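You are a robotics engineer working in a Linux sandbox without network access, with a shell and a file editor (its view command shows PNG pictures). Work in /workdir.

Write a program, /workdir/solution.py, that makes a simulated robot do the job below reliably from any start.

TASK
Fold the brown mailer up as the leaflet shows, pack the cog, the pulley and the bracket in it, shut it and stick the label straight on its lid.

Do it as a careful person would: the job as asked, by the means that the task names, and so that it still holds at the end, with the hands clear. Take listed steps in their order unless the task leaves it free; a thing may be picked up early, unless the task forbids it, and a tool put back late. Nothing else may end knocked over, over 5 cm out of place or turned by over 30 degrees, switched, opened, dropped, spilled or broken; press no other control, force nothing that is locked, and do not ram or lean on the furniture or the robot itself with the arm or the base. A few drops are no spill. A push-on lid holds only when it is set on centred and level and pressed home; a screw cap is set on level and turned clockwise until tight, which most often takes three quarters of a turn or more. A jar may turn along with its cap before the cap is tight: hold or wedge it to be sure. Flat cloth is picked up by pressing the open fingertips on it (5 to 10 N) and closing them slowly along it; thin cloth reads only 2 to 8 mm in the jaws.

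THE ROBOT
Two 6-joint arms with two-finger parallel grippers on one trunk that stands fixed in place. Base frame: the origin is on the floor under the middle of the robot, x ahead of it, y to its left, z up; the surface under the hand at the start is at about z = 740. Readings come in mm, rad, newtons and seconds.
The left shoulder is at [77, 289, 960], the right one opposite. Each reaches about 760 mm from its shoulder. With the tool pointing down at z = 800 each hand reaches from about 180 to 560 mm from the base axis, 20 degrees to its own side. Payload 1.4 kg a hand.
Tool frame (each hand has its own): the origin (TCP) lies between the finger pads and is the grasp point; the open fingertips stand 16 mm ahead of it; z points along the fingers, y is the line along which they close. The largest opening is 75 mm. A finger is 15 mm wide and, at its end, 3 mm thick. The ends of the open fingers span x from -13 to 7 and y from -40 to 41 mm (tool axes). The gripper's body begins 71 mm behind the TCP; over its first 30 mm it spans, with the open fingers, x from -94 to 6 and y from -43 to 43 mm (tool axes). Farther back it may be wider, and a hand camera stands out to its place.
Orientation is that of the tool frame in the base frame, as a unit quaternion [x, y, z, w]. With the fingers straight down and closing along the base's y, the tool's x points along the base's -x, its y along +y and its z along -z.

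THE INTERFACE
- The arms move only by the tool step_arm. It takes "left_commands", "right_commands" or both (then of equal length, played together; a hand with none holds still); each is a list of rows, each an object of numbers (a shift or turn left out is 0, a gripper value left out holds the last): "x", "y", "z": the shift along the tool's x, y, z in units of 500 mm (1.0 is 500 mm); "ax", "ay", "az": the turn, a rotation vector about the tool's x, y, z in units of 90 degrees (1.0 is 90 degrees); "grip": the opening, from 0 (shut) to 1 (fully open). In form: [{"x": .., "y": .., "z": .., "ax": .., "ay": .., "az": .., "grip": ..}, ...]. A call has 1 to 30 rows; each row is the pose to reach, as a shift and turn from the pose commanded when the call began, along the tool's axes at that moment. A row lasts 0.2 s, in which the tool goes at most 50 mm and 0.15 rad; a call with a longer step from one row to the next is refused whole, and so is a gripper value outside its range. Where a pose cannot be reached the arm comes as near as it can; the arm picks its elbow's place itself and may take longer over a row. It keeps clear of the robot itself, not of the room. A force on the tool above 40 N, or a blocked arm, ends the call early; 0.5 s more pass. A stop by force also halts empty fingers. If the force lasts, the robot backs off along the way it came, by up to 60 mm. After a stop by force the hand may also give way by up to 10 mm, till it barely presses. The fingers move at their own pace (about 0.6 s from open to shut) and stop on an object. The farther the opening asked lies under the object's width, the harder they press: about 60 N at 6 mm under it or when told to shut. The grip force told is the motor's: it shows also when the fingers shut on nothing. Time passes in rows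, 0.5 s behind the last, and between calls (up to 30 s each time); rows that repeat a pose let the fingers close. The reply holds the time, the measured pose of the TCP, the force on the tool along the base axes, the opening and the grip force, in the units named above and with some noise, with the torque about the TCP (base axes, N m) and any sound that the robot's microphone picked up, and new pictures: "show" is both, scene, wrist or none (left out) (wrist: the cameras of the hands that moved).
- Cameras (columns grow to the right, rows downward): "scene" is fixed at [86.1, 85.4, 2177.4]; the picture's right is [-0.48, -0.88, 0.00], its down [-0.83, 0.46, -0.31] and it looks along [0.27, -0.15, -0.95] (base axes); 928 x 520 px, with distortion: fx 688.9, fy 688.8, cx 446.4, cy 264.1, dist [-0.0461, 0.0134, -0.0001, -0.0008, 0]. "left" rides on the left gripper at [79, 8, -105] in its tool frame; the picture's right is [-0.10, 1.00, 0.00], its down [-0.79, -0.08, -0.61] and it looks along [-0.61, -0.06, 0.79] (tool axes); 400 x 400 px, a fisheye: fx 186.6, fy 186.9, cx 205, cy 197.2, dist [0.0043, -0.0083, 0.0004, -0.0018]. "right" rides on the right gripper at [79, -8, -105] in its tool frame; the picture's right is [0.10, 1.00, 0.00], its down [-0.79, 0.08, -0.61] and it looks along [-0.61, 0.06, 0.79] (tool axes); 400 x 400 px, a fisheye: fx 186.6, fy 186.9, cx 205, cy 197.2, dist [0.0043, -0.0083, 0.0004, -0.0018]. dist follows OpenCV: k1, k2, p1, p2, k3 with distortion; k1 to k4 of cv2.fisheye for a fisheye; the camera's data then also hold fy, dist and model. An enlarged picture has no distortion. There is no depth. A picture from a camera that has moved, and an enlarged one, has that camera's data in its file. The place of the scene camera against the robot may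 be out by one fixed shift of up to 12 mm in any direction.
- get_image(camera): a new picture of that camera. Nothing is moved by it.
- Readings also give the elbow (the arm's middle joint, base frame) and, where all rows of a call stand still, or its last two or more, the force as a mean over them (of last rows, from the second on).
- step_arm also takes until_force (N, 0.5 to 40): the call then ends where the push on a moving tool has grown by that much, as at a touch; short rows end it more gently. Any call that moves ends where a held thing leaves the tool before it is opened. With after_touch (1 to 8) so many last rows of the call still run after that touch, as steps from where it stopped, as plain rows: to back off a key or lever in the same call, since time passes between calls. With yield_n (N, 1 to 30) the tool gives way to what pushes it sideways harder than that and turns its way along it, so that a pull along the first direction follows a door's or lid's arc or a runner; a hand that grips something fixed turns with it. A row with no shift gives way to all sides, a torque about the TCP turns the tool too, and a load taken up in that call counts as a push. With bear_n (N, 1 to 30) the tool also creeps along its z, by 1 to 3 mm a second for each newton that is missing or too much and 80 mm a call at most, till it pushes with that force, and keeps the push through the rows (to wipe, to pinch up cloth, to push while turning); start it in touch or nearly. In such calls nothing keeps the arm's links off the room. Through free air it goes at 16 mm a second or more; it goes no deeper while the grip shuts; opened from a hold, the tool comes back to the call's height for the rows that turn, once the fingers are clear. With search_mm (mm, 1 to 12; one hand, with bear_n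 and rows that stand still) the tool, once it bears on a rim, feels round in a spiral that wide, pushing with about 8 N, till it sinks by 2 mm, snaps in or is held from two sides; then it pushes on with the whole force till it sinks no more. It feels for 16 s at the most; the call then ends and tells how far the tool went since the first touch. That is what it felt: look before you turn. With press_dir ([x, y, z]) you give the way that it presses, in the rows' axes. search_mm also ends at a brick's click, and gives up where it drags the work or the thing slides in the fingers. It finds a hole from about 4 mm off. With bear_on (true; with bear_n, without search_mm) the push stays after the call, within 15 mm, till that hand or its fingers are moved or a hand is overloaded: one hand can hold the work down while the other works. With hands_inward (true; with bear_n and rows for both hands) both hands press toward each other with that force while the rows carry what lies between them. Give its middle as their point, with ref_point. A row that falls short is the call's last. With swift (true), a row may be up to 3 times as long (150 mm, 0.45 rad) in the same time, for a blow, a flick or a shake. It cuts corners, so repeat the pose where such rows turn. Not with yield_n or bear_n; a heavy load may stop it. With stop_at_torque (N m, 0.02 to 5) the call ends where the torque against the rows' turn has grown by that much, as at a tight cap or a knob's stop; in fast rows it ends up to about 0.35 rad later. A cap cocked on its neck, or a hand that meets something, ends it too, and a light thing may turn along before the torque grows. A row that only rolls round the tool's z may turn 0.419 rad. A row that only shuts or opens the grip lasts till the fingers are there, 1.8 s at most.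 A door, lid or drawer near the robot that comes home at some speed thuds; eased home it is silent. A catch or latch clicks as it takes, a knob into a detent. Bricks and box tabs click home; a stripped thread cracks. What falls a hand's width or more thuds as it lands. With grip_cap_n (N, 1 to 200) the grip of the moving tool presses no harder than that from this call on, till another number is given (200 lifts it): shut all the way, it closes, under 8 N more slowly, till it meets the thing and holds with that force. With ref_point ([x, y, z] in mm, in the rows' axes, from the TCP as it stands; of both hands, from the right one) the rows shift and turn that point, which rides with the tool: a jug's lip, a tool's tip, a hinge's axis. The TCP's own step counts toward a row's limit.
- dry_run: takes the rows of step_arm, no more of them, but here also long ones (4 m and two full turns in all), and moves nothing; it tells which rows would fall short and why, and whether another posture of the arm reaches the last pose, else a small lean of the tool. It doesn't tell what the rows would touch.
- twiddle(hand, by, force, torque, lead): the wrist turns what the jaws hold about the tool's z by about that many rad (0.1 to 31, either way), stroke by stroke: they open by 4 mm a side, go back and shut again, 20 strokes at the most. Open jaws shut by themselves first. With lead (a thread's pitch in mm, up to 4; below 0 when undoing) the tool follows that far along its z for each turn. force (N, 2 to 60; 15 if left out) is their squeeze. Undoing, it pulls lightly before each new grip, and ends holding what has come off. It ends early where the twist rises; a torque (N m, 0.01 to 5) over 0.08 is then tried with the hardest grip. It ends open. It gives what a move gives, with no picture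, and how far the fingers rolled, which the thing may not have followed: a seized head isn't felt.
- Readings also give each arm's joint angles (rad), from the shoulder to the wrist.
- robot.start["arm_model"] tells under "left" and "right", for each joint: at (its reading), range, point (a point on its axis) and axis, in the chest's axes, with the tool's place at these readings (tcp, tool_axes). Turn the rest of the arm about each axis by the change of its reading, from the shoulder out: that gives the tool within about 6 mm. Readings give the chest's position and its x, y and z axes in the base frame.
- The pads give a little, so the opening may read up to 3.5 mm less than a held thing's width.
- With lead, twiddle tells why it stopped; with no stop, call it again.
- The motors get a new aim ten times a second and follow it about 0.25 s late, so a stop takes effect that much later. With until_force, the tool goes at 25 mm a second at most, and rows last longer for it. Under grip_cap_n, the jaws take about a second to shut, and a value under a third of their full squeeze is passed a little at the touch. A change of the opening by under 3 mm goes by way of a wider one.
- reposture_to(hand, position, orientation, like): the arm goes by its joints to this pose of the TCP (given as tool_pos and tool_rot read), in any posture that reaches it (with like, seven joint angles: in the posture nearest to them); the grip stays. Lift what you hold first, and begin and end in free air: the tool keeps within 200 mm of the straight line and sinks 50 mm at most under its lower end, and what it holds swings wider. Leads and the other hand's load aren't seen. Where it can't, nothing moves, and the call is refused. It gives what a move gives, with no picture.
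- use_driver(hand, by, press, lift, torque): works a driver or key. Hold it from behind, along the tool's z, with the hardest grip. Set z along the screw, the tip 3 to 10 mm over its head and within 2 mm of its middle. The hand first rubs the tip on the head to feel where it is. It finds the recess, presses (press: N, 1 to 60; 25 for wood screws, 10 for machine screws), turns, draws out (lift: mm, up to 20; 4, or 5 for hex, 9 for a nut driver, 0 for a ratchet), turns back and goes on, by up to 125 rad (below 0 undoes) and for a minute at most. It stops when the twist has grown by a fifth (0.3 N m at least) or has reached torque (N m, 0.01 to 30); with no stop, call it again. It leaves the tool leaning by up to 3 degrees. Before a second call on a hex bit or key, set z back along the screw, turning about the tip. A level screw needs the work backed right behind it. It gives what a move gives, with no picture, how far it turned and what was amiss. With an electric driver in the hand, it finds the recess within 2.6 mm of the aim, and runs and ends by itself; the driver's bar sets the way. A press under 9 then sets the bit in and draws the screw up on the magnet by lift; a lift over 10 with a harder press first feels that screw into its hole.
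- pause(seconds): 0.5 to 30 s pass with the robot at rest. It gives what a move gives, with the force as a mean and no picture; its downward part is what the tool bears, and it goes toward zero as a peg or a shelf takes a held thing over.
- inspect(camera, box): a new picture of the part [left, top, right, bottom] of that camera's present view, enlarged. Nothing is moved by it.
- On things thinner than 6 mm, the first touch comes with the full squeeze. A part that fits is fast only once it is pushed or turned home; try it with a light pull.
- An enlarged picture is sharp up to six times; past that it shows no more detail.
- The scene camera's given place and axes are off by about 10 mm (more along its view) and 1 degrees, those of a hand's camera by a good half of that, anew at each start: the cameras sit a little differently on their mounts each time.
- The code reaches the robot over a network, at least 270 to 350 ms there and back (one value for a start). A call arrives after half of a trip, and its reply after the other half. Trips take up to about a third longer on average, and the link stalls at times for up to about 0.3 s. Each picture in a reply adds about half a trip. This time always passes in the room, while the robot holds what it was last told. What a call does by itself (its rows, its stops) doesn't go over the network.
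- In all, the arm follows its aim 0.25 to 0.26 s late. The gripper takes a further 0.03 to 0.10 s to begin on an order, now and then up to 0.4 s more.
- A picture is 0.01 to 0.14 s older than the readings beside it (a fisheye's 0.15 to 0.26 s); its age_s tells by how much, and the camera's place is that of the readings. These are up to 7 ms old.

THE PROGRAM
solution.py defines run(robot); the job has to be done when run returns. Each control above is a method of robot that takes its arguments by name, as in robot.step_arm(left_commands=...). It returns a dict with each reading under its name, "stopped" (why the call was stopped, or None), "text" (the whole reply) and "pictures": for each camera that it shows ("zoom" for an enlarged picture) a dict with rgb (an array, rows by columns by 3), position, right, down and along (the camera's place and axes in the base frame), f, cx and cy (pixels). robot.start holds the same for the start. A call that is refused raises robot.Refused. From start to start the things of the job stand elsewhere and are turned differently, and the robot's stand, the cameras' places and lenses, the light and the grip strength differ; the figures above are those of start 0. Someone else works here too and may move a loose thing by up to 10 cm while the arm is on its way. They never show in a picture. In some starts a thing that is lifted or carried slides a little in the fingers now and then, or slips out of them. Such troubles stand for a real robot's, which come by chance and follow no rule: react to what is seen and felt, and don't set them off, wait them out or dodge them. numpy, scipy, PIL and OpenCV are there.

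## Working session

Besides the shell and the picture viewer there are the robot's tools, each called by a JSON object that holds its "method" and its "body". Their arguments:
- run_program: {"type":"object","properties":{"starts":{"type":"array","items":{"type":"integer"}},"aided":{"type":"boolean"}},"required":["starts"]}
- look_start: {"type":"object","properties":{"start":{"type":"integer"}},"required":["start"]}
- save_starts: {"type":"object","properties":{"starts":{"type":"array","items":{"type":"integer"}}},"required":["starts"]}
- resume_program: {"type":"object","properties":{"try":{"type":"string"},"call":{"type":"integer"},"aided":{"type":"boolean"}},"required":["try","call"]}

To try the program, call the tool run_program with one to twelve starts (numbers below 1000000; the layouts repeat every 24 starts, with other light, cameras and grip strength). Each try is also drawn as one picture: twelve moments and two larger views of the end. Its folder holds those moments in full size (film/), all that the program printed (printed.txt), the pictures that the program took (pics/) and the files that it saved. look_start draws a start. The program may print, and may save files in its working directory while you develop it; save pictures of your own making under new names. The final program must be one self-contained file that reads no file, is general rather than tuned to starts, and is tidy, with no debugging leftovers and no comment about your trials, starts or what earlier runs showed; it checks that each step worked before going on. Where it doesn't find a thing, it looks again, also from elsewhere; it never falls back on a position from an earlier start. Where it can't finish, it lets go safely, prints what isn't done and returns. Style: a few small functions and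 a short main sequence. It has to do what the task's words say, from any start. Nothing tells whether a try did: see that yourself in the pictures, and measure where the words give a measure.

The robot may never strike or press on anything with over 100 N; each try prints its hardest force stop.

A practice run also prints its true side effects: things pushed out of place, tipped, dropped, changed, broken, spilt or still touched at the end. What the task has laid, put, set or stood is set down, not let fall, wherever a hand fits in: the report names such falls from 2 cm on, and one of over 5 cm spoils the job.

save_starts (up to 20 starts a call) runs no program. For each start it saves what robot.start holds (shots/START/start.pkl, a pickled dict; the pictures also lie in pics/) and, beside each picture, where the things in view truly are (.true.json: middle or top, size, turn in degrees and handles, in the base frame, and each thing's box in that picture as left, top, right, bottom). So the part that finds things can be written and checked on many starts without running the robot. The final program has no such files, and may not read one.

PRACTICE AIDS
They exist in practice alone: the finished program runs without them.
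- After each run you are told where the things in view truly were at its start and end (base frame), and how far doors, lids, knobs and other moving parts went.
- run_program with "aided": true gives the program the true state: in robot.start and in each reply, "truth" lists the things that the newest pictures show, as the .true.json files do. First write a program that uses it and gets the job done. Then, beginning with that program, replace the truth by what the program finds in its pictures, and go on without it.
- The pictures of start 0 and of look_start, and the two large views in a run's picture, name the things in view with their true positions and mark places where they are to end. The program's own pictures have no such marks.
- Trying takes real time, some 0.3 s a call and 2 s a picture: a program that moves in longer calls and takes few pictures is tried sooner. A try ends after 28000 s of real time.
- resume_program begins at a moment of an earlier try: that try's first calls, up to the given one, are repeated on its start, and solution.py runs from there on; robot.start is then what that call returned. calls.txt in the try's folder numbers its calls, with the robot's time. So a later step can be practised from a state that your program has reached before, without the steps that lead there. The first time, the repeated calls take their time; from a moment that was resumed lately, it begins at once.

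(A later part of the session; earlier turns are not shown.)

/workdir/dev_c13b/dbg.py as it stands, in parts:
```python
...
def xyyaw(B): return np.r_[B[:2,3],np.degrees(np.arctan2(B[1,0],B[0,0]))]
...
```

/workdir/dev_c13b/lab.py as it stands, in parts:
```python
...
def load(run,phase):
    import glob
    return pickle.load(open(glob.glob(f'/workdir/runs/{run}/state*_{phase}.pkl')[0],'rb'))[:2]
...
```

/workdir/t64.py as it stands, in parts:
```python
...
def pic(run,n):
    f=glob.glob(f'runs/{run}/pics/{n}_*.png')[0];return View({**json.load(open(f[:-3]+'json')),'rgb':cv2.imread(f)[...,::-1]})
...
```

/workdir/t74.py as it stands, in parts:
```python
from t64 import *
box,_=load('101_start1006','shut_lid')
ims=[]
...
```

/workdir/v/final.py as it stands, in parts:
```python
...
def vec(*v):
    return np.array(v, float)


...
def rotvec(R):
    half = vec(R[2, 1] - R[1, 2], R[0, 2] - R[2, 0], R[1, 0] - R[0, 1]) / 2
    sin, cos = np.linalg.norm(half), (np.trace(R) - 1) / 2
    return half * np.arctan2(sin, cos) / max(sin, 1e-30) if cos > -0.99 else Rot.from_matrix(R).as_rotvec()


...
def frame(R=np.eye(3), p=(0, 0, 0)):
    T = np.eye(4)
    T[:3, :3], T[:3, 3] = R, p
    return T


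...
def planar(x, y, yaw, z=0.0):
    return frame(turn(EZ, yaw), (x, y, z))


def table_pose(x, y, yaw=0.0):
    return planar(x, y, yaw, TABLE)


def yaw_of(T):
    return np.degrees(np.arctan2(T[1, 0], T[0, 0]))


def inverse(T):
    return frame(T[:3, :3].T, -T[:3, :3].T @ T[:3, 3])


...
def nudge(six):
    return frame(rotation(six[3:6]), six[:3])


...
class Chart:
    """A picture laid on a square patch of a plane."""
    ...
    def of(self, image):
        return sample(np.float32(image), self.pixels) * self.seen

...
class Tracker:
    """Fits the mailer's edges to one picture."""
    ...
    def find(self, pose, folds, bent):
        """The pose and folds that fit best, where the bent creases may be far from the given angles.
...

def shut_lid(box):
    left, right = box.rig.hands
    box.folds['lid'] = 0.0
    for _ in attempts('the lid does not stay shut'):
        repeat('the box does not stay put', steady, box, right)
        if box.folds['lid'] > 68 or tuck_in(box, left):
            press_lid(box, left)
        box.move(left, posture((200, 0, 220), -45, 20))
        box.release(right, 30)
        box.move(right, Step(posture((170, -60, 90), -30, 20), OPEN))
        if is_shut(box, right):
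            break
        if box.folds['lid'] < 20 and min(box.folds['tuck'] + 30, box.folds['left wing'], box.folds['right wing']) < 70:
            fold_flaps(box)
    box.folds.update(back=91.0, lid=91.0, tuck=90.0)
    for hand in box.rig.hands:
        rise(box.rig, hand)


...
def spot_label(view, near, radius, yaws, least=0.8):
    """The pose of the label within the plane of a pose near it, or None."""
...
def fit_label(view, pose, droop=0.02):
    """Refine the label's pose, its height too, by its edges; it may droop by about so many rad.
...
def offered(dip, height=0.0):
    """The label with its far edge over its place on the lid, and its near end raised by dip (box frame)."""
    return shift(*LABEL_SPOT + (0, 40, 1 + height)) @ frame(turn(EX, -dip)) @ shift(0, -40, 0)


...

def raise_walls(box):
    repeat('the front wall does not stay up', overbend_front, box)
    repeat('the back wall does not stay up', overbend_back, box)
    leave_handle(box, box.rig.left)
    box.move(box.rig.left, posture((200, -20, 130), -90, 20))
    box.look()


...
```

{"method": "run_program", "body": {"starts": [2008,96,97,98,99,100,101,102,103,104,105,106]}}

```text
start 2008: the program ran to its end; ended at 1160 s after 560 calls; force stops 0; side effects: none; picture: runs/112_start2008/film.png
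truly, at the start (base frame, mm): brown mailer middle [458.0, 58.0, 741.0], turned -92.0 degrees; cog middle [418.0, 403.0, 748.0], turned 28.0 degrees; brown mailer inside top [462.0, 58.0, 743.0], turned -92.0 degrees; pulley middle [625.0, 269.0, 748.0], turned -12.0 degrees; bracket middle [310.0, 348.0, 748.0], turned 162.0 degrees; label middle [567.0, -311.0, 815.0], turned -91.0 degrees; brown mailer left front ear middle [378.0, 174.0, 741.0], turned to -0.0 degrees (shut 90.0, open 0.0); brown mailer left wall top middle [464.0, 223.0, 741.0], turned to -0.0 degrees (shut 90.0, open 0.0); brown mailer left inner wall middle [465.0, 259.0, 741.0], turned to -0.0 degrees (shut 90.0, open 0.0); brown mailer left outer wall middle [463.0, 186.0, 741.0], turned to -0.0 degrees (shut 90.0, open 0.0); brown mailer right front ear middle [371.0, -51.0, 741.0], turned to -0.0 degrees (shut 90.0, open 0.0); brown mailer front wall middle [373.0, 61.0, 741.0], turned to 0.0 degrees (shut 90.0, open 0.0); brown mailer right outer wall middle [454.0, -69.0, 741.0], turned to -0.0 degrees (shut 90.0, open 0.0); brown mailer right wall top middle [453.0, -106.0, 741.0], turned to -0.0 degrees (shut 90.0, open 0.0); brown mailer left back ear middle [546.0, 168.0, 741.0], turned to 0.0 degrees (shut 90.0, open 0.0); brown mailer right inner wall middle [452.0, -143.0, 741.0], turned to -0.0 degrees (shut 90.0, open 0.0)
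truly, at the end (base frame, mm): brown mailer middle [417.0, 114.0, 741.0], turned -88.0 degrees; cog middle [420.0, 69.0, 751.0], turned 12.0 degrees; brown mailer inside top [421.0, 114.0, 743.0], turned -88.0 degrees; pulley middle [446.0, 115.0, 751.0], turned -15.0 degrees; label middle [412.0, 86.0, 809.0], turned -80.0 degrees
truly, parts that move: brown mailer left front ear turns from 90 (shut) to 0 (open) degrees: -0 at the start, -33 to 172 on the way, 89.5 at the end; brown mailer left wall top turns from 90 (shut) to 0 (open) degrees: -0 at the start, -0 to 93.6 on the way, 90.2 at the end; brown mailer left inner wall turns from 90 (shut) to 0 (open) degrees: -0 at the start, -0.1 to 121 on the way, 89.2 at the end; brown mailer left outer wall turns from 90 (shut) to 0 (open) degrees: -0 at the start, -1.5 to 90.4 on the way, 89.6 at the end; brown mailer right front ear turns from 90 (shut) to 0 (open) degrees: -0 at the start, -33 to 172 on the way, 89.4 at the end; brown mailer front wall turns from 90 (shut) to 0 (open) degrees: 0 at the start, 0 to 149 on the way, 83.5 at the end; brown mailer right outer wall turns from 90 (shut) to 0 (open) degrees: -0 at the start, -0.1 to 90.1 on the way, 89.6 at the end; brown mailer right wall top turns from 90 (shut) to 0 (open) degrees: -0 at the start, -0 to 90.4 on the way, 86.3 at the end
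Stopped because the label is not in its place on the lid. Not done: sticking the label on.

start 96: the program ran to its end; ended at 1049 s after 522 calls; force stops 0; side effects: none; picture: runs/112_start96/film.png
truly, at the start (base frame, mm): brown mailer middle [445.0, -136.0, 741.0], turned -81.0 degrees; cog middle [510.0, 370.0, 748.0], turned 41.0 degrees; brown mailer inside top [449.0, -136.0, 743.0], turned -81.0 degrees; pulley middle [349.0, 250.0, 748.0], turned -14.0 degrees; bracket middle [406.0, 326.0, 748.0], turned 146.0 degrees; label middle [429.0, -450.0, 815.0], turned -106.0 degrees; brown mailer left inner wall middle [413.0, 62.0, 741.0], turned to -0.0 degrees (shut 90.0, open 0.0); brown mailer left wall top middle [419.0, 26.0, 741.0], turned to -0.0 degrees (shut 90.0, open 0.0); brown mailer left outer wall middle [425.0, -11.0, 741.0], turned to -0.0 degrees (shut 90.0, open 0.0); brown mailer left front ear middle [344.0, -39.0, 741.0], turned to -0.0 degrees (shut 90.0, open 0.0); label feeder middle [470.0, -462.0, 777.0], turned -106.0 degrees; brown mailer left back ear middle [510.0, -12.0, 741.0], turned to 0.0 degrees (shut 90.0, open 0.0); brown mailer right front ear middle [381.0, -261.0, 741.0], turned to -0.0 degrees (shut 90.0, open 0.0); brown mailer right inner wall middle [478.0, -335.0, 741.0], turned to -0.0 degrees (shut 90.0, open 0.0); brown mailer left lid wing middle [595.0, -3.0, 741.0], turned to 0.0 degrees (shut 90.0, open 0.0); brown mailer right wall top middle [472.0, -299.0, 741.0], turned to -0.0 degrees (shut 90.0, open 0.0)
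truly, at the end (base frame, mm): brown mailer middle [417.0, 25.0, 741.0], turned -90.0 degrees; cog middle [420.0, -23.0, 751.0], turned 12.0 degrees; brown mailer inside top [421.0, 25.0, 743.0], turned -90.0 degrees; pulley middle [448.0, 23.0, 751.0], turned 1.0 degrees; bracket middle [434.0, 71.0, 751.0], turned -80.0 degrees; label middle [419.0, 4.0, 809.0], turned -90.0 degrees; label feeder middle [470.0, -462.0, 777.0], turned -106.0 degrees
truly, parts that move: brown mailer left inner wall turns from 90 (shut) to 0 (open) degrees: -0 at the start, -0 to 120.2 on the way, 89.5 at the end; brown mailer left wall top turns from 90 (shut) to 0 (open) degrees: -0 at the start, -0 to 94.1 on the way, 89.9 at the end; brown mailer left outer wall turns from 90 (shut) to 0 (open) degrees: -0 at the start, -1.6 to 90.4 on the way, 89.6 at the end; brown mailer left front ear turns from 90 (shut) to 0 (open) degrees: -0 at the start, -31.5 to 172 on the way, 89.4 at the end; brown mailer left back ear turns from 90 (shut) to 0 (open) degrees: 0 at the start, -5.7 to 152 on the way, 89.5 at the end; brown mailer right front ear turns from 90 (shut) to 0 (open) degrees: -0 at the start, -31.5 to 172 on the way, 89.5 at the end; brown mailer right inner wall turns from 90 (shut) to 0 (open) degrees: -0 at the start, -0 to 115.1 on the way, 92 at the end; brown mailer left lid wing turns from 90 (shut) to 0 (open) degrees: 0 at the start, -1.5 to 166.5 on the way, 90.1 at the end
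The mailer is folded, packed, shut and labelled.

start 97: the program ran to its end; ended at 1163 s after 568 calls; force stops 0; side effects: none; picture: runs/112_start97/film.png
truly, at the start (base frame, mm): brown mailer middle [298.0, -69.0, 741.0], turned -105.0 degrees; cog middle [435.0, 305.0, 748.0], turned -142.0 degrees; brown mailer inside top [302.0, -71.0, 743.0], turned -105.0 degrees; pulley middle [444.0, 194.0, 748.0], turned -36.0 degrees; bracket middle [269.0, 163.0, 748.0], turned -173.0 degrees; label middle [519.0, -320.0, 815.0], turned -55.0 degrees; brown mailer back wall middle [381.0, -92.0, 741.0], turned to -0.0 degrees (shut 90.0, open 0.0); brown mailer right outer wall middle [265.0, -193.0, 741.0], turned to -0.0 degrees (shut 90.0, open 0.0); brown mailer right back ear middle [350.0, -200.0, 741.0], turned to 0.0 degrees (shut 90.0, open 0.0); brown mailer front wall middle [216.0, -47.0, 741.0], turned to 0.0 degrees (shut 90.0, open 0.0); brown mailer right wall top middle [255.0, -229.0, 741.0], turned to -0.0 degrees (shut 90.0, open 0.0); brown mailer left inner wall middle [350.0, 125.0, 741.0], turned to -0.0 degrees (shut 90.0, open 0.0); brown mailer right front ear middle [187.0, -156.0, 741.0], turned to -0.0 degrees (shut 90.0, open 0.0); brown mailer left wall top middle [341.0, 90.0, 741.0], turned to -0.0 degrees (shut 90.0, open 0.0); brown mailer lid middle [461.0, -114.0, 741.0], turned to -0.0 degrees (shut 90.0, open 0.0); brown mailer left outer wall middle [331.0, 54.0, 741.0], turned to -0.0 degrees (shut 90.0, open 0.0)
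truly, at the end (base frame, mm): brown mailer middle [405.0, 122.0, 741.0], turned -89.0 degrees; cog middle [408.0, 77.0, 751.0], turned -138.0 degrees; brown mailer inside top [409.0, 122.0, 743.0], turned -89.0 degrees; pulley middle [436.0, 120.0, 751.0], turned -27.0 degrees; label middle [406.0, 99.0, 809.0], turned -89.0 degrees
truly, parts that move: brown mailer back wall turns from 90 (shut) to 0 (open) degrees: -0 at the start, -0.3 to 145.3 on the way, 91.1 at the end; brown mailer right outer wall turns from 90 (shut) to 0 (open) degrees: -0 at the start, -0.1 to 90.3 on the way, 89.6 at the end; brown mailer right back ear turns from 90 (shut) to 0 (open) degrees: 0 at the start, -19.4 to 148 on the way, 89.5 at the end; brown mailer front wall turns from 90 (shut) to 0 (open) degrees: 0 at the start, 0 to 148.9 on the way, 84.9 at the end; brown mailer right wall top turns from 90 (shut) to 0 (open) degrees: -0 at the start, -0 to 90.2 on the way, 86.3 at the end; brown mailer left inner wall turns from 90 (shut) to 0 (open) degrees: -0 at the start, -0.1 to 125.1 on the way, 89.7 at the end; brown mailer right front ear turns from 90 (shut) to 0 (open) degrees: -0 at the start, -33.3 to 172 on the way, 89.5 at the end; brown mailer left wall top turns from 90 (shut) to 0 (open) degrees: -0 at the start, -0 to 94.2 on the way, 89.7 at the end
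The mailer is folded, packed, shut and labelled.

start 98: the program ran to its end; ended at 1046 s after 509 calls; force stops 0; side effects: none; picture: runs/112_start98/film.png
truly, at the start (base frame, mm): brown mailer middle [448.0, 29.0, 741.0], turned -48.0 degrees; cog middle [357.0, 429.0, 748.0], turned 130.0 degrees; brown mailer inside top [451.0, 31.0, 743.0], turned -48.0 degrees; pulley middle [554.0, 421.0, 748.0], turned 157.0 degrees; bracket middle [391.0, 264.0, 748.0], turned -66.0 degrees; label middle [474.0, -330.0, 815.0], turned -98.0 degrees; brown mailer left inner wall middle [312.0, 177.0, 741.0], turned to -0.0 degrees (shut 90.0, open 0.0); brown mailer left wall top middle [337.0, 150.0, 741.0], turned to -0.0 degrees (shut 90.0, open 0.0); brown mailer left back ear middle [434.0, 168.0, 741.0], turned to 0.0 degrees (shut 90.0, open 0.0); brown mailer left outer wall middle [362.0, 123.0, 741.0], turned to -0.0 degrees (shut 90.0, open 0.0); brown mailer left lid wing middle [500.0, 221.0, 741.0], turned to 0.0 degrees (shut 90.0, open 0.0); brown mailer front wall middle [385.0, -29.0, 741.0], turned to 0.0 degrees (shut 90.0, open 0.0); brown mailer left front ear middle [310.0, 55.0, 741.0], turned to -0.0 degrees (shut 90.0, open 0.0); brown mailer right front ear middle [462.0, -111.0, 741.0], turned to -0.0 degrees (shut 90.0, open 0.0); brown mailer back wall middle [511.0, 86.0, 741.0], turned to -0.0 degrees (shut 90.0, open 0.0); brown mailer lid middle [573.0, 143.0, 741.0], turned to -0.0 degrees (shut 90.0, open 0.0)
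truly, at the end (base frame, mm): brown mailer middle [415.0, 102.0, 741.0], turned -90.0 degrees; cog middle [414.0, 54.0, 751.0], turned 88.0 degrees; brown mailer inside top [419.0, 102.0, 743.0], turned -90.0 degrees; pulley middle [443.0, 94.0, 751.0], turned 143.0 degrees; bracket middle [430.0, 143.0, 751.0], turned -89.0 degrees; label middle [414.0, 80.0, 809.0], turned -90.0 degrees; label feeder middle [516.0, -336.0, 777.0], turned -98.0 degrees
truly, parts that move: brown mailer left inner wall turns from 90 (shut) to 0 (open) degrees: -0 at the start, -0.1 to 121.8 on the way, 97.2 at the end; brown mailer left wall top turns from 90 (shut) to 0 (open) degrees: -0 at the start, -0 to 85.5 on the way, 82.1 at the end; brown mailer left back ear turns from 90 (shut) to 0 (open) degrees: 0 at the start, -7 to 150.8 on the way, 89.5 at the end; brown mailer left outer wall turns from 90 (shut) to 0 (open) degrees: -0 at the start, -0.2 to 90.2 on the way, 89.6 at the end; brown mailer left lid wing turns from 90 (shut) to 0 (open) degrees: 0 at the start, -1.4 to 166.3 on the way, 89.2 at the end; brown mailer front wall turns from 90 (shut) to 0 (open) degrees: 0 at the start, 0 to 146.9 on the way, 87.9 at the end; brown mailer left front ear turns from 90 (shut) to 0 (open) degrees: -0 at the start, -26.9 to 172 on the way, 89.4 at the end; brown mailer right front ear turns from 90 (shut) to 0 (open) degrees: -0 at the start, -26.9 to 172 on the way, 89.4 at the end
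The mailer is folded, packed, shut and labelled.

start 99: the program ran to its end; ended at 1145 s after 584 calls; force stops 0; side effects: none; picture: runs/112_start99/film.png
truly, at the start (base frame, mm): brown mailer middle [515.0, 59.0, 741.0], turned 132.0 degrees; cog middle [479.0, 294.0, 748.0], turned 91.0 degrees; brown mailer inside top [512.0, 56.0, 743.0], turned 132.0 degrees; pulley middle [322.0, 489.0, 748.0], turned 100.0 degrees; bracket middle [592.0, 302.0, 748.0], turned 154.0 degrees; label middle [358.0, -309.0, 815.0], turned -75.0 degrees; label feeder middle [399.0, -298.0, 777.0], turned -75.0 degrees; brown mailer right inner wall middle [380.0, 208.0, 741.0], turned to -0.0 degrees (shut 90.0, open 0.0); brown mailer right wall top middle [404.0, 181.0, 741.0], turned to -0.0 degrees (shut 90.0, open 0.0); brown mailer right outer wall middle [429.0, 153.0, 741.0], turned to -0.0 degrees (shut 90.0, open 0.0); brown mailer right front ear middle [501.0, 199.0, 741.0], turned to -0.0 degrees (shut 90.0, open 0.0); brown mailer right back ear middle [377.0, 86.0, 741.0], turned to 0.0 degrees (shut 90.0, open 0.0); brown mailer right lid wing middle [318.0, 24.0, 741.0], turned to 0.0 degrees (shut 90.0, open 0.0); brown mailer front wall middle [578.0, 116.0, 741.0], turned to 0.0 degrees (shut 90.0, open 0.0); brown mailer tuck flap middle [330.0, -109.0, 741.0], turned to -0.0 degrees (shut 90.0, open 0.0); brown mailer back wall middle [452.0, 1.0, 741.0], turned to -0.0 degrees (shut 90.0, open 0.0)
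truly, at the end (base frame, mm): brown mailer middle [405.0, 113.0, 741.0], turned -88.0 degrees; cog middle [418.0, 69.0, 751.0], turned 84.0 degrees; brown mailer inside top [409.0, 114.0, 743.0], turned -88.0 degrees; bracket middle [431.0, 162.0, 751.0], turned -91.0 degrees; label middle [406.0, 92.0, 809.0], turned -88.0 degrees; label feeder middle [399.0, -298.0, 777.0], turned -75.0 degrees
truly, parts that move: brown mailer right inner wall turns from 90 (shut) to 0 (open) degrees: -0 at the start, -0.4 to 116.6 on the way, 91 at the end; brown mailer right wall top turns from 90 (shut) to 0 (open) degrees: -0 at the start, -0.1 to 91.9 on the way, 88.4 at the end; brown mailer right outer wall turns from 90 (shut) to 0 (open) degrees: -0 at the start, -0.1 to 90.2 on the way, 89.6 at the end; brown mailer right front ear turns from 90 (shut) to 0 (open) degrees: -0 at the start, -44.3 to 172 on the way, 89.5 at the end; brown mailer right back ear turns from 90 (shut) to 0 (open) degrees: 0 at the start, -19.4 to 155.5 on the way, 89.5 at the end; brown mailer right lid wing turns from 90 (shut) to 0 (open) degrees: 0 at the start, -0.9 to 165.3 on the way, 89.1 at the end; brown mailer front wall turns from 90 (shut) to 0 (open) degrees: 0 at the start, 0 to 152.2 on the way, 87.7 at the end; brown mailer tuck flap turns from 90 (shut) to 0 (open) degrees: -0 at the start, -0 to 122.5 on the way, 88.1 at the end
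The mailer is folded, packed, shut and labelled.

start 100: the program ran to its end; ended at 1168 s after 568 calls; force stops 0; side effects: none; picture: runs/112_start100/film.png
truly, at the start (base frame, mm): brown mailer middle [478.0, -143.0, 741.0], turned 155.0 degrees; cog middle [440.0, 164.0, 748.0], turned 141.0 degrees; brown mailer inside top [476.0, -147.0, 743.0], turned 155.0 degrees; pulley middle [592.0, 128.0, 748.0], turned -144.0 degrees; bracket middle [358.0, 361.0, 748.0], turned 47.0 degrees; label middle [571.0, -465.0, 815.0], turned -121.0 degrees; brown mailer right back ear middle [340.0, -171.0, 741.0], turned to 0.0 degrees (shut 90.0, open 0.0); brown mailer right lid wing middle [309.0, -250.0, 741.0], turned to 0.0 degrees (shut 90.0, open 0.0); brown mailer back wall middle [441.0, -220.0, 741.0], turned to -0.0 degrees (shut 90.0, open 0.0); brown mailer right outer wall middle [363.0, -88.0, 741.0], turned to -0.0 degrees (shut 90.0, open 0.0); brown mailer lid middle [405.0, -296.0, 741.0], turned to -0.0 degrees (shut 90.0, open 0.0); brown mailer right wall top middle [329.0, -72.0, 741.0], turned to -0.0 degrees (shut 90.0, open 0.0); brown mailer right inner wall middle [296.0, -57.0, 741.0], turned to -0.0 degrees (shut 90.0, open 0.0); brown mailer tuck flap middle [371.0, -369.0, 741.0], turned to -0.0 degrees (shut 90.0, open 0.0); brown mailer right front ear middle [412.0, -19.0, 741.0], turned to -0.0 degrees (shut 90.0, open 0.0); brown mailer left back ear middle [544.0, -267.0, 741.0], turned to 0.0 degrees (shut 90.0, open 0.0)
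truly, at the end (base frame, mm): brown mailer middle [396.0, 29.0, 741.0], turned -89.0 degrees; cog middle [401.0, -13.0, 751.0], turned 144.0 degrees; brown mailer inside top [400.0, 29.0, 743.0], turned -89.0 degrees; pulley middle [425.0, 31.0, 751.0], turned -129.0 degrees; bracket middle [387.0, 70.0, 751.0], turned 106.0 degrees; label middle [399.0, 7.0, 809.0], turned -89.0 degrees
truly, parts that move: brown mailer right back ear turns from 90 (shut) to 0 (open) degrees: 0 at the start, -17.8 to 154.2 on the way, 89.5 at the end; brown mailer right lid wing turns from 90 (shut) to 0 (open) degrees: 0 at the start, 0 to 166.5 on the way, 89.5 at the end; brown mailer back wall turns from 90 (shut) to 0 (open) degrees: -0 at the start, -0.3 to 145.1 on the way, 91.1 at the end; brown mailer right outer wall turns from 90 (shut) to 0 (open) degrees: -0 at the start, -0.1 to 90.4 on the way, 89.6 at the end; brown mailer lid turns from 90 (shut) to 0 (open) degrees: -0 at the start, -2.6 to 91.9 on the way, 91.6 at the end; brown mailer right wall top turns from 90 (shut) to 0 (open) degrees: -0 at the start, -0.1 to 89.9 on the way, 86 at the end; brown mailer right inner wall turns from 90 (shut) to 0 (open) degrees: -0 at the start, -0 to 117.8 on the way, 93.4 at the end; brown mailer tuck flap turns from 90 (shut) to 0 (open) degrees: -0 at the start, -0.1 to 124.9 on the way, 88 at the end
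The mailer is folded, packed, shut and labelled.

start 101: the program ran to its end; ended at 1065 s after 513 calls; force stops 0; side effects: none; picture: runs/112_start101/film.png
truly, at the start (base frame, mm): brown mailer middle [427.0, 176.0, 741.0], turned -114.0 degrees; cog middle [339.0, 399.0, 748.0], turned 60.0 degrees; brown mailer inside top [430.0, 174.0, 743.0], turned -114.0 degrees; pulley middle [293.0, 308.0, 748.0], turned -72.0 degrees; bracket middle [265.0, 411.0, 748.0], turned -67.0 degrees; label middle [478.0, -354.0, 815.0], turned -72.0 degrees; brown mailer right inner wall middle [344.0, -8.0, 741.0], turned to -0.0 degrees (shut 90.0, open 0.0); brown mailer right wall top middle [359.0, 26.0, 741.0], turned to -0.0 degrees (shut 90.0, open 0.0); brown mailer right front ear middle [304.0, 107.0, 741.0], turned to -0.0 degrees (shut 90.0, open 0.0); brown mailer right outer wall middle [375.0, 60.0, 741.0], turned to -0.0 degrees (shut 90.0, open 0.0); brown mailer front wall middle [349.0, 211.0, 741.0], turned to 0.0 degrees (shut 90.0, open 0.0); brown mailer right back ear middle [457.0, 39.0, 741.0], turned to 0.0 degrees (shut 90.0, open 0.0); brown mailer left front ear middle [396.0, 313.0, 741.0], turned to -0.0 degrees (shut 90.0, open 0.0); brown mailer left outer wall middle [479.0, 292.0, 741.0], turned to -0.0 degrees (shut 90.0, open 0.0); brown mailer back wall middle [505.0, 141.0, 741.0], turned to -0.0 degrees (shut 90.0, open 0.0); brown mailer right lid wing middle [537.0, 9.0, 741.0], turned to 0.0 degrees (shut 90.0, open 0.0)
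truly, at the end (base frame, mm): brown mailer middle [405.0, 63.0, 741.0], turned -91.0 degrees; brown mailer inside top [409.0, 63.0, 743.0], turned -91.0 degrees; pulley middle [435.0, 56.0, 751.0], turned -130.0 degrees; label middle [406.0, 41.0, 809.0], turned -91.0 degrees
truly, parts that move: brown mailer right inner wall turns from 90 (shut) to 0 (open) degrees: -0 at the start, -0.1 to 122.1 on the way, 93.2 at the end; brown mailer right wall top turns from 90 (shut) to 0 (open) degrees: -0 at the start, -0 to 89.7 on the way, 86.2 at the end; brown mailer right front ear turns from 90 (shut) to 0 (open) degrees: -0 at the start, -29.7 to 172 on the way, 89.6 at the end; brown mailer right outer wall turns from 90 (shut) to 0 (open) degrees: -0 at the start, -0.1 to 90.3 on the way, 89.6 at the end; brown mailer front wall turns from 90 (shut) to 0 (open) degrees: 0 at the start, 0 to 148.1 on the way, 83.6 at the end; brown mailer right back ear turns from 90 (shut) to 0 (open) degrees: 0 at the start, -19 to 145 on the way, 89.5 at the end; brown mailer left front ear turns from 90 (shut) to 0 (open) degrees: -0 at the start, -29.7 to 172 on the way, 89.4 at the end; brown mailer left outer wall turns from 90 (shut) to 0 (open) degrees: -0 at the start, -0.4 to 90.2 on the way, 89.6 at the end
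The mailer is folded, packed, shut and labelled.

start 102: the program ran to its end; ended at 440 s after 289 calls; force stops 0; side effects: none; picture: runs/112_start102/film.png
truly, at the start (base frame, mm): brown mailer middle [466.0, -8.0, 741.0], turned -113.0 degrees; cog middle [709.0, 154.0, 748.0], turned -139.0 degrees; brown mailer inside top [470.0, -9.0, 743.0], turned -113.0 degrees; pulley middle [354.0, 224.0, 748.0], turned 31.0 degrees; bracket middle [581.0, 324.0, 748.0], turned 96.0 degrees; label middle [558.0, -283.0, 815.0], turned -103.0 degrees; brown mailer right front ear middle [344.0, -78.0, 741.0], turned to -0.0 degrees (shut 90.0, open 0.0); brown mailer right outer wall middle [415.0, -125.0, 741.0], turned to -0.0 degrees (shut 90.0, open 0.0); brown mailer right wall top middle [401.0, -159.0, 741.0], turned to -0.0 degrees (shut 90.0, open 0.0); brown mailer right inner wall middle [386.0, -192.0, 741.0], turned to -0.0 degrees (shut 90.0, open 0.0); brown mailer front wall middle [388.0, 26.0, 741.0], turned to 0.0 degrees (shut 90.0, open 0.0); brown mailer right back ear middle [498.0, -144.0, 741.0], turned to 0.0 degrees (shut 90.0, open 0.0); brown mailer left front ear middle [434.0, 129.0, 741.0], turned to -0.0 degrees (shut 90.0, open 0.0); brown mailer back wall middle [545.0, -42.0, 741.0], turned to -0.0 degrees (shut 90.0, open 0.0); brown mailer left outer wall middle [517.0, 109.0, 741.0], turned to -0.0 degrees (shut 90.0, open 0.0); brown mailer right lid wing middle [579.0, -173.0, 741.0], turned to 0.0 degrees (shut 90.0, open 0.0)
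truly, at the end (base frame, mm): brown mailer middle [398.0, 33.0, 772.0], turned -88.0 degrees; cog middle [614.0, 558.0, 748.0], turned -99.0 degrees; brown mailer inside top [402.0, 33.0, 771.0], turned -88.0 degrees; pulley middle [370.0, 449.0, 748.0], turned 71.0 degrees; bracket middle [571.0, 426.0, 748.0], turned 96.0 degrees; label middle [558.0, -283.0, 815.0], turned -103.0 degrees
truly, parts that move: brown mailer right front ear turns from 90 (shut) to 0 (open) degrees: -0 at the start, -0 to 0.4 on the way, 0.4 at the end; brown mailer right outer wall turns from 90 (shut) to 0 (open) degrees: -0 at the start, -0.1 to 1.3 on the way, 1 at the end; brown mailer right wall top turns from 90 (shut) to 0 (open) degrees: -0 at the start, -0 to 28.3 on the way, 10.8 at the end; brown mailer right inner wall turns from 90 (shut) to 0 (open) degrees: -0 at the start, -0.1 to 65.5 on the way, 32.7 at the end; brown mailer front wall turns from 90 (shut) to 0 (open) degrees: 0 at the start, -0.1 to 56.3 on the way, 25.4 at the end; brown mailer right back ear turns from 90 (shut) to 0 (open) degrees: 0 at the start, -0.1 to 1.4 on the way, 1.4 at the end; brown mailer left front ear turns from 90 (shut) to 0 (open) degrees: -0 at the start, -0 to 0.1 on the way, 0.1 at the end; brown mailer back wall turns from 90 (shut) to 0 (open) degrees: -0 at the start, -0.4 to 81.4 on the way, 35.6 at the end
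Stopped because the side flap slipped from the fingers. Not done: creasing the front and back walls; standing them up; rolling and locking the right wall; rolling and locking the left wall; packing the pulley, the cog and the bracket; folding the flaps of the lid; shutting the lid; sticking the label on.

start 103: the program ran to its end; ended at 1190 s after 603 calls; force stops 1, the hardest at 40 N; side effects: none; picture: runs/112_start103/film.png
truly, at the start (base frame, mm): brown mailer middle [384.0, -142.0, 741.0], turned 32.0 degrees; cog middle [332.0, 258.0, 748.0], turned -29.0 degrees; brown mailer inside top [382.0, -139.0, 743.0], turned 32.0 degrees; pulley middle [402.0, 312.0, 748.0], turned 114.0 degrees; bracket middle [500.0, 81.0, 748.0], turned -136.0 degrees; label middle [523.0, -407.0, 815.0], turned -90.0 degrees; brown mailer left back ear middle [244.0, -130.0, 741.0], turned to 0.0 degrees (shut 90.0, open 0.0); brown mailer back wall middle [339.0, -69.0, 741.0], turned to -0.0 degrees (shut 90.0, open 0.0); brown mailer tuck flap middle [253.0, 71.0, 741.0], turned to -0.0 degrees (shut 90.0, open 0.0); brown mailer left outer wall middle [276.0, -209.0, 741.0], turned to -0.0 degrees (shut 90.0, open 0.0); brown mailer right lid wing middle [386.0, 58.0, 741.0], turned to 0.0 degrees (shut 90.0, open 0.0); brown mailer lid middle [295.0, 2.0, 741.0], turned to -0.0 degrees (shut 90.0, open 0.0); brown mailer left wall top middle [244.0, -229.0, 741.0], turned to -0.0 degrees (shut 90.0, open 0.0); brown mailer left lid wing middle [204.0, -54.0, 741.0], turned to 0.0 degrees (shut 90.0, open 0.0); brown mailer left front ear middle [332.0, -273.0, 741.0], turned to -0.0 degrees (shut 90.0, open 0.0); brown mailer left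 inner wall middle [213.0, -248.0, 741.0], turned to -0.0 degrees (shut 90.0, open 0.0)
truly, at the end (base frame, mm): brown mailer middle [410.0, 28.0, 741.0], turned -91.0 degrees; cog middle [413.0, -18.0, 751.0], turned 28.0 degrees; brown mailer inside top [414.0, 28.0, 743.0], turned -91.0 degrees; pulley middle [440.0, 23.0, 751.0], turned 108.0 degrees; bracket middle [426.0, 72.0, 751.0], turned -87.0 degrees; label middle [412.0, 5.0, 809.0], turned -91.0 degrees
truly, parts that move: brown mailer left back ear turns from 90 (shut) to 0 (open) degrees: 0 at the start, -6.3 to 155 on the way, 89.5 at the end; brown mailer back wall turns from 90 (shut) to 0 (open) degrees: -0 at the start, -0.3 to 144.8 on the way, 91.1 at the end; brown mailer tuck flap turns from 90 (shut) to 0 (open) degrees: -0 at the start, -0.5 to 124.9 on the way, 88.1 at the end; brown mailer left outer wall turns from 90 (shut) to 0 (open) degrees: -0 at the start, -1 to 90.4 on the way, 89.6 at the end; brown mailer right lid wing turns from 90 (shut) to 0 (open) degrees: 0 at the start, 0 to 165.7 on the way, 90.2 at the end; brown mailer lid turns from 90 (shut) to 0 (open) degrees: -0 at the start, -2 to 91.7 on the way, 91.5 at the end; brown mailer left wall top turns from 90 (shut) to 0 (open) degrees: -0 at the start, -0.1 to 94.9 on the way, 90.3 at the end; brown mailer left lid wing turns from 90 (shut) to 0 (open) degrees: 0 at the start, -1.4 to 166.6 on the way, 89.1 at the end
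The mailer is folded, packed, shut and labelled.

start 104: the program ran to its end; ended at 1099 s after 528 calls; force stops 1, the hardest at 40 N; side effects: none; picture: runs/112_start104/film.png
truly, at the start (base frame, mm): brown mailer middle [449.0, -118.0, 741.0], turned -66.0 degrees; cog middle [393.0, 354.0, 748.0], turned 81.0 degrees; brown mailer inside top [453.0, -116.0, 743.0], turned -66.0 degrees; pulley middle [503.0, 102.0, 748.0], turned -2.0 degrees; bracket middle [340.0, 217.0, 748.0], turned 100.0 degrees; label middle [378.0, -393.0, 815.0], turned -95.0 degrees; brown mailer left inner wall middle [368.0, 66.0, 741.0], turned to -0.0 degrees (shut 90.0, open 0.0); brown mailer left wall top middle [383.0, 33.0, 741.0], turned to -0.0 degrees (shut 90.0, open 0.0); brown mailer front wall middle [371.0, -152.0, 741.0], turned to 0.0 degrees (shut 90.0, open 0.0); brown mailer left front ear middle [327.0, -49.0, 741.0], turned to -0.0 degrees (shut 90.0, open 0.0); brown mailer left outer wall middle [398.0, -1.0, 741.0], turned to -0.0 degrees (shut 90.0, open 0.0); brown mailer left back ear middle [481.0, 19.0, 741.0], turned to 0.0 degrees (shut 90.0, open 0.0); brown mailer right front ear middle [418.0, -255.0, 741.0], turned to -0.0 degrees (shut 90.0, open 0.0); brown mailer left lid wing middle [561.0, 48.0, 741.0], turned to 0.0 degrees (shut 90.0, open 0.0); brown mailer right outer wall middle [501.0, -235.0, 741.0], turned to -0.0 degrees (shut 90.0, open 0.0); label feeder middle [420.0, -396.0, 777.0], turned -95.0 degrees
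truly, at the end (base frame, mm): brown mailer middle [405.0, 33.0, 741.0], turned -90.0 degrees; cog middle [407.0, -12.0, 751.0], turned 55.0 degrees; brown mailer inside top [409.0, 33.0, 743.0], turned -90.0 degrees; pulley middle [435.0, 34.0, 751.0], turned 30.0 degrees; bracket middle [397.0, 75.0, 751.0], turned 95.0 degrees; label middle [407.0, 13.0, 809.0], turned -91.0 degrees; label feeder middle [420.0, -396.0, 777.0], turned -95.0 degrees
truly, parts that move: brown mailer left inner wall turns from 90 (shut) to 0 (open) degrees: -0 at the start, -0 to 117.7 on the way, 90.3 at the end; brown mailer left wall top turns from 90 (shut) to 0 (open) degrees: -0 at the start, -0 to 93.7 on the way, 89.1 at the end; brown mailer front wall turns from 90 (shut) to 0 (open) degrees: 0 at the start, 0 to 148.3 on the way, 89.2 at the end; brown mailer left front ear turns from 90 (shut) to 0 (open) degrees: -0 at the start, -30.2 to 172 on the way, 89.4 at the end; brown mailer left outer wall turns from 90 (shut) to 0 (open) degrees: -0 at the start, -1 to 90.1 on the way, 89.6 at the end; brown mailer left back ear turns from 90 (shut) to 0 (open) degrees: 0 at the start, -6.6 to 149.1 on the way, 89.5 at the end; brown mailer right front ear turns from 90 (shut) to 0 (open) degrees: -0 at the start, -30.2 to 172 on the way, 89.5 at the end; brown mailer left lid wing turns from 90 (shut) to 0 (open) degrees: 0 at the start, -1.6 to 166 on the way, 90 at the end
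The mailer is folded, packed, shut and labelled.

start 105: the program ran to its end; ended at 1108 s after 536 calls; force stops 0; side effects: none; picture: runs/112_start105/film.png
truly, at the start (base frame, mm): brown mailer middle [455.0, 23.0, 741.0], turned -62.0 degrees; cog middle [456.0, 450.0, 748.0], turned -47.0 degrees; brown mailer inside top [458.0, 25.0, 743.0], turned -62.0 degrees; pulley middle [584.0, 287.0, 748.0], turned -107.0 degrees; bracket middle [723.0, 263.0, 748.0], turned 43.0 degrees; label middle [557.0, -295.0, 815.0], turned -97.0 degrees; brown mailer left inner wall middle [362.0, 201.0, 741.0], turned to -0.0 degrees (shut 90.0, open 0.0); brown mailer left wall top middle [379.0, 169.0, 741.0], turned to -0.0 degrees (shut 90.0, open 0.0); brown mailer left outer wall middle [396.0, 136.0, 741.0], turned to -0.0 degrees (shut 90.0, open 0.0); brown mailer front wall middle [379.0, -17.0, 741.0], turned to 0.0 degrees (shut 90.0, open 0.0); brown mailer left front ear middle [328.0, 84.0, 741.0], turned to -0.0 degrees (shut 90.0, open 0.0); brown mailer left back ear middle [477.0, 161.0, 741.0], turned to 0.0 degrees (shut 90.0, open 0.0); brown mailer right front ear middle [432.0, -116.0, 741.0], turned to -0.0 degrees (shut 90.0, open 0.0); brown mailer left lid wing middle [555.0, 196.0, 741.0], turned to 0.0 degrees (shut 90.0, open 0.0); brown mailer back wall middle [531.0, 62.0, 741.0], turned to -0.0 degrees (shut 90.0, open 0.0); brown mailer right outer wall middle [514.0, -90.0, 741.0], turned to -0.0 degrees (shut 90.0, open 0.0)
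truly, at the end (base frame, mm): brown mailer middle [417.0, 112.0, 741.0], turned -89.0 degrees; cog middle [422.0, 67.0, 751.0], turned -71.0 degrees; brown mailer inside top [421.0, 112.0, 743.0], turned -89.0 degrees; pulley middle [447.0, 108.0, 751.0], turned -108.0 degrees; bracket middle [407.0, 153.0, 751.0], turned 102.0 degrees; label middle [418.0, 89.0, 809.0], turned -88.0 degrees
truly, parts that move: brown mailer left inner wall turns from 90 (shut) to 0 (open) degrees: -0 at the start, -0.1 to 120.8 on the way, 90.2 at the end; brown mailer left wall top turns from 90 (shut) to 0 (open) degrees: -0 at the start, -0 to 92.6 on the way, 89.2 at the end; brown mailer left outer wall turns from 90 (shut) to 0 (open) degrees: -0 at the start, -0.8 to 90.2 on the way, 89.6 at the end; brown mailer front wall turns from 90 (shut) to 0 (open) degrees: 0 at the start, -0.1 to 149.6 on the way, 83.4 at the end; brown mailer left front ear turns from 90 (shut) to 0 (open) degrees: -0 at the start, -35.7 to 172 on the way, 89.4 at the end; brown mailer left back ear turns from 90 (shut) to 0 (open) degrees: 0 at the start, -6.2 to 151.4 on the way, 89.5 at the end; brown mailer right front ear turns from 90 (shut) to 0 (open) degrees: -0 at the start, -35.7 to 172 on the way, 89.4 at the end; brown mailer left lid wing turns from 90 (shut) to 0 (open) degrees: 0 at the start, -4.7 to 165.8 on the way, 89.1 at the end
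The mailer is folded, packed, shut and labelled.

start 106: the program ran to its end; ended at 1057 s after 525 calls; force stops 0; side effects: none; picture: runs/112_start106/film.png
truly, at the start (base frame, mm): brown mailer middle [452.0, 72.0, 741.0], turned -108.0 degrees; cog middle [636.0, 286.0, 748.0], turned -150.0 degrees; brown mailer inside top [456.0, 70.0, 743.0], turned -108.0 degrees; pulley middle [670.0, 410.0, 748.0], turned -4.0 degrees; bracket middle [719.0, 119.0, 748.0], turned 103.0 degrees; label middle [550.0, -454.0, 815.0], turned -78.0 degrees; brown mailer right front ear middle [338.0, -10.0, 741.0], turned to -0.0 degrees (shut 90.0, open 0.0); brown mailer right inner wall middle [391.0, -120.0, 741.0], turned to -0.0 degrees (shut 90.0, open 0.0); brown mailer right wall top middle [402.0, -85.0, 741.0], turned to -0.0 degrees (shut 90.0, open 0.0); brown mailer right outer wall middle [413.0, -50.0, 741.0], turned to -0.0 degrees (shut 90.0, open 0.0); brown mailer front wall middle [371.0, 98.0, 741.0], turned to 0.0 degrees (shut 90.0, open 0.0); brown mailer right back ear middle [498.0, -61.0, 741.0], turned to 0.0 degrees (shut 90.0, open 0.0); brown mailer back wall middle [533.0, 46.0, 741.0], turned to -0.0 degrees (shut 90.0, open 0.0); brown mailer right lid wing middle [580.0, -81.0, 741.0], turned to 0.0 degrees (shut 90.0, open 0.0); brown mailer left front ear middle [406.0, 205.0, 741.0], turned to -0.0 degrees (shut 90.0, open 0.0)
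truly, at the end (base frame, mm): brown mailer middle [411.0, 35.0, 741.0], turned -88.0 degrees; cog middle [414.0, -10.0, 751.0], turned -179.0 degrees; brown mailer inside top [415.0, 35.0, 743.0], turned -88.0 degrees; pulley middle [442.0, 31.0, 751.0], turned -18.0 degrees; bracket middle [403.0, 78.0, 751.0], turned 99.0 degrees; label middle [415.0, 12.0, 809.0], turned -89.0 degrees
truly, parts that move: brown mailer right front ear turns from 90 (shut) to 0 (open) degrees: -0 at the start, -29.8 to 172 on the way, 89.4 at the end; brown mailer right inner wall turns from 90 (shut) to 0 (open) degrees: -0 at the start, -0.1 to 116.7 on the way, 90.9 at the end; brown mailer right wall top turns from 90 (shut) to 0 (open) degrees: -0 at the start, -0 to 92.3 on the way, 88.5 at the end; brown mailer right outer wall turns from 90 (shut) to 0 (open) degrees: -0 at the start, -0.1 to 90.3 on the way, 89.6 at the end; brown mailer front wall turns from 90 (shut) to 0 (open) degrees: 0 at the start, -0.1 to 148.1 on the way, 86.4 at the end; brown mailer right back ear turns from 90 (shut) to 0 (open) degrees: 0 at the start, -18 to 150.5 on the way, 89.5 at the end; brown mailer back wall turns from 90 (shut) to 0 (open) degrees: -0 at the start, -0.4 to 145.4 on the way, 91.1 at the end; brown mailer right lid wing turns from 90 (shut) to 0 (open) degrees: 0 at the start, -0.6 to 165.2 on the way, 89.1 at the end
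The mailer is folded, packed, shut and labelled.
```

```bash
cd /workdir; cat > t77.py <<'E'
from t64 import *
r='112_start2008'
fs=sorted((int(f.split('/')[-1].split('_')[0]),f) for f in glob.glob(f'runs/{r}/pics/*.json'))
i=max(i for i,(n,f) in enumerate(fs) if 'scene' in f);ns=[n for n,f in fs[i+2:]];print(ns)
ims=[cv2.resize(np.uint8(pic(r,n).rgb[...,::-1]),(280,280),interpolation=cv2.INTER_AREA) for n in ns]
ims+=[ims[0]*0]*(10-len(ims))
cv2.imwrite('v/m.png',np.vstack([np.hstack(ims[:5]),np.hstack(ims[5:10])]))
E
python t77.py; tail -22 runs/112_start102/calls.txt | tr '\n' ';'; ls runs/112_start102/film; grep -i -B2 -A2 "stop" runs/112_start10[34]/calls.txt | cut -c1-150
```

```text
[570, 575, 576, 587, 605, 606]
268 391.4 s step_arm;269 394.2 s step_arm;270 398.9 s step_arm;271 402.7 s step_arm;272 405.4 s step_arm;273 409.4 s step_arm;274 412.8 s step_arm;275 415.9 s step_arm;276 417.5 s step_arm;277 418.5 s step_arm;278 422.1 s step_arm;279 423.1 s step_arm;280 424.7 s step_arm;281 426.8 s step_arm;282 427.8 s reposture_to;283 429.0 s step_arm;284 430.5 s reposture_to;285 432.4 s step_arm;286 434.0 s step_arm;287 436.0 s step_arm;288 437.6 s step_arm;289 439.5 s reposture_to;00_0s.png
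01_21s.png
02_43s.png
03_67s.png
04_94s.png
05_120s.png
06_151s.png
07_190s.png
08_224s.png
09_295s.png
10_369s.png
11_440s.png
```

View /workdir/v/m.png

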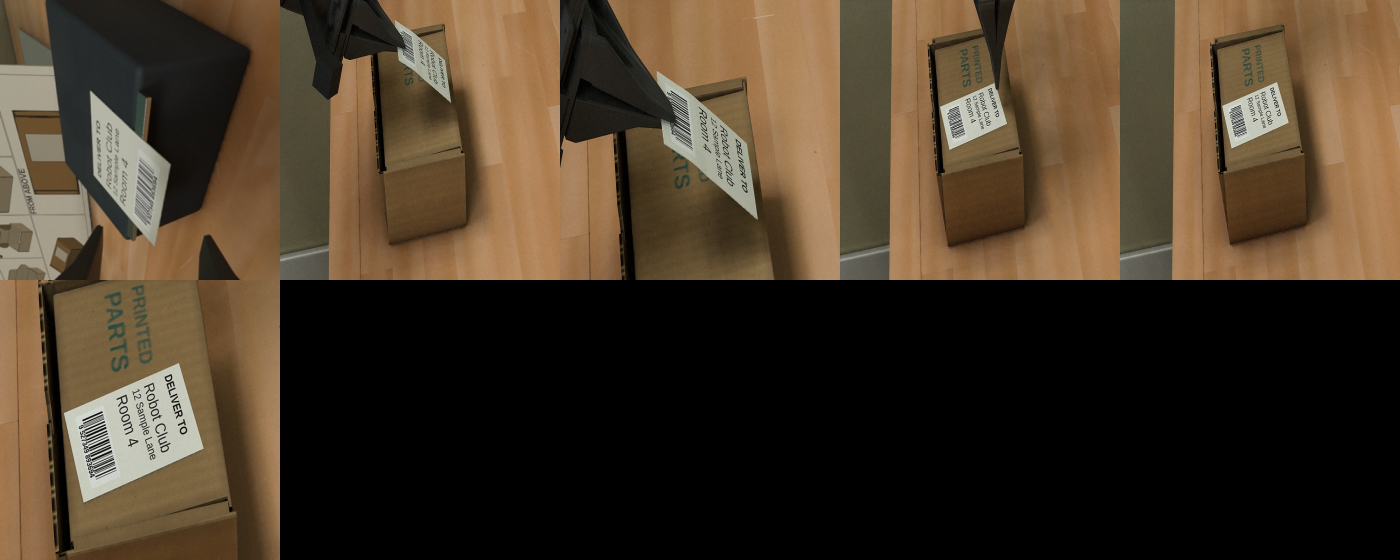

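```bash
cd /workdir; cat > t77.py <<'E'
from t64 import *
r='112_start2008'
b0,_=load('109_start2008','raise_walls');box,_=load('101_start1006','shut_lid');folds=dict(box.folds);folds.update(front=87,back=91)
def P(n):
    v=pic(r,n);v.pose=b0.rig.scene_error@v.pose;return v
pose=b0.G@table_pose(417,114,-88);print(xyyaw(pose),P(575).pose[:3,3])
for n in (605,587,575):
    p,f,sh=Tracker(P(n)).find(pose,folds,{});print(n,xyyaw(p),sh,f['front'],f['back'])
e=p@offered(34,20);v=P(576);h=spot_label(v,e,90,range(-30,31,4),.5);h2,c=fit_label(v,h,.12)
print(xyyaw(inverse(e)@h),spot_label.mean,(inverse(e)@h2)[:3,3],np.degrees(rotvec((inverse(e)@h2)[:3,:3])),fit_label.share)
h3,c=fit_label(v,frame(e[:3,:3],h[:3,3]),.12);print((inverse(e)@h3)[:3,3],np.degrees(rotvec((inverse(e)@h3)[:3,:3])),fit_label.share)
ch=Chart(v,e,70,.35);a=cv2.cvtColor(np.uint8(ch.of(v.rgb[...,0])[::-1])[:400,:400],cv2.COLOR_GRAY2BGR)
v=pic(r,570);v.pose=v.pose;near=planar(567,-311,-91,815);l=spot_label(v,near,120,range(-12,13,4),.5);l2,c=fit_label(v,l);print(xyyaw(l),spot_label.mean,xyyaw(l2),l2[2,3],fit_label.share)
im=cv2.imread('runs/112_start102/film/11_440s.png');print(im.shape)
cv2.imwrite('v/m.png',np.hstack([a,cv2.resize(im,None,fx=400/im.shape[0],fy=400/im.shape[0],interpolation=cv2.INTER_AREA)]))
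E
python t77.py
```

```text
[407.03 111.69 -88.44] [ 376.76 -723.62 1369.77]
605 [406.21 108.93 -88.55] 0.9204152249134948 83.82692835417711 91.24210457688744
587 [406.48 106.14 -88.57] 0.8650519031141869 84.0792426200553 91.25718724880913
575 [410.49 108.97 -88.95] 0.9339019189765458 83.83539310668152 91.35071388528586
[ 3.2 -0.8 -3.5] 0.8501219153404236 [18.   -6.58  7.43] [-1.87 -0.5  -0.46] 0.8061224489795918
[17.53 -6.39  7.19] [-1.83 -0.49 -0.48] 0.7959183673469388
[ 591.25 -297.02  -83.  ] 1.0000001192092896 [ 574.13 -312.56  -86.37] 825.538634817937 0.8163265306122449
(400, 640, 3)
```

View /workdir/v/m.png

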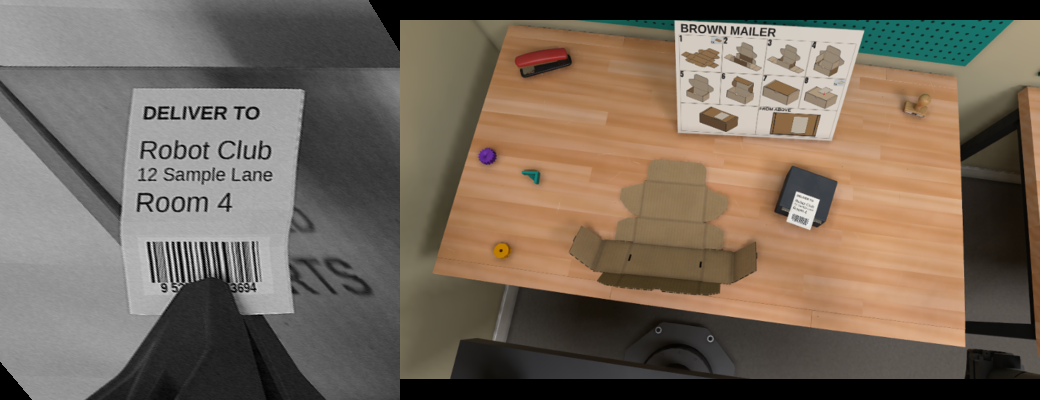

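```bash
cd /workdir; cat >> t77.py <<'E'
v=P(576);rng=np.random.default_rng(0);o=[]
for i in range(24):
    e2=e@nudge(rng.normal(size=6)*vec(3,3,4,.04,.015,.005));h=spot_label(v,e2,90,range(-30,31,4),.5);h2,c=fit_label(v,h,.12)
    o.append(fmt((yaw_of(inverse(e2)@h),yaw_of(inverse(e2)@h2),fit_label.share*100)))
print(*o)
E
python t77.py | tail -1; sed -n '/^5[23][0-9] /p' runs/112_start2008/calls.txt | tr '\n' ';'; echo; sed -n '/^2[56][0-9] /p' runs/112_start102/calls.txt | tr '\n' ';'
```

```text
(-4 -0.6 81) (3.5 -0.5 78) (-0 -0.4 81) (-11 -11 59) (-0 -0.6 80) (-3.5 -0.5 80) (-11 -1 80) (-3.5 -1 81) (3.5 -0.6 79) (-4 -0.3 81) (-3.5 -0.4 80) (3.5 -0.7 80) (3.5 -0.7 80) (0 -0.2 81) (-11 -11 57) (-0.5 -0.8 79) (3.5 0.1 76) (3.5 -0.7 79) (-3.5 -0.5 80) (-3.5 -0.8 81) (3.5 -0.2 79) (3.5 -0.5 78) (-3.5 -0.7 81) (-3.5 -0.6 81)
520 1072.6 s inspect;521 1073.4 s inspect;522 1076.0 s step_arm;523 1077.7 s reposture_to;524 1079.7 s step_arm;525 1081.7 s step_arm;526 1082.8 s step_arm;527 1084.6 s step_arm;528 1087.9 s step_arm;529 1090.4 s step_arm;530 1092.1 s step_arm;531 1094.2 s reposture_to;532 1094.6 s inspect;533 1097.8 s step_arm;534 1100.5 s step_arm;535 1103.2 s step_arm;536 1106.1 s step_arm;537 1108.8 s step_arm;538 1111.8 s step_arm;539 1115.0 s step_arm;
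250 344.4 s inspect;251 346.2 s step_arm;252 348.0 s step_arm;253 349.4 s step_arm;254 353.9 s step_arm;255 355.9 s step_arm;256 360.5 s step_arm;257 362.3 s step_arm;258 365.6 s step_arm;259 368.8 s step_arm;260 370.9 s step_arm;261 374.5 s step_arm;262 376.9 s step_arm;263 380.4 s step_arm;264 382.6 s step_arm;265 385.6 s step_arm;266 388.3 s step_arm;267 388.6 s inspect;268 391.4 s step_arm;269 394.2 s step_arm;
```

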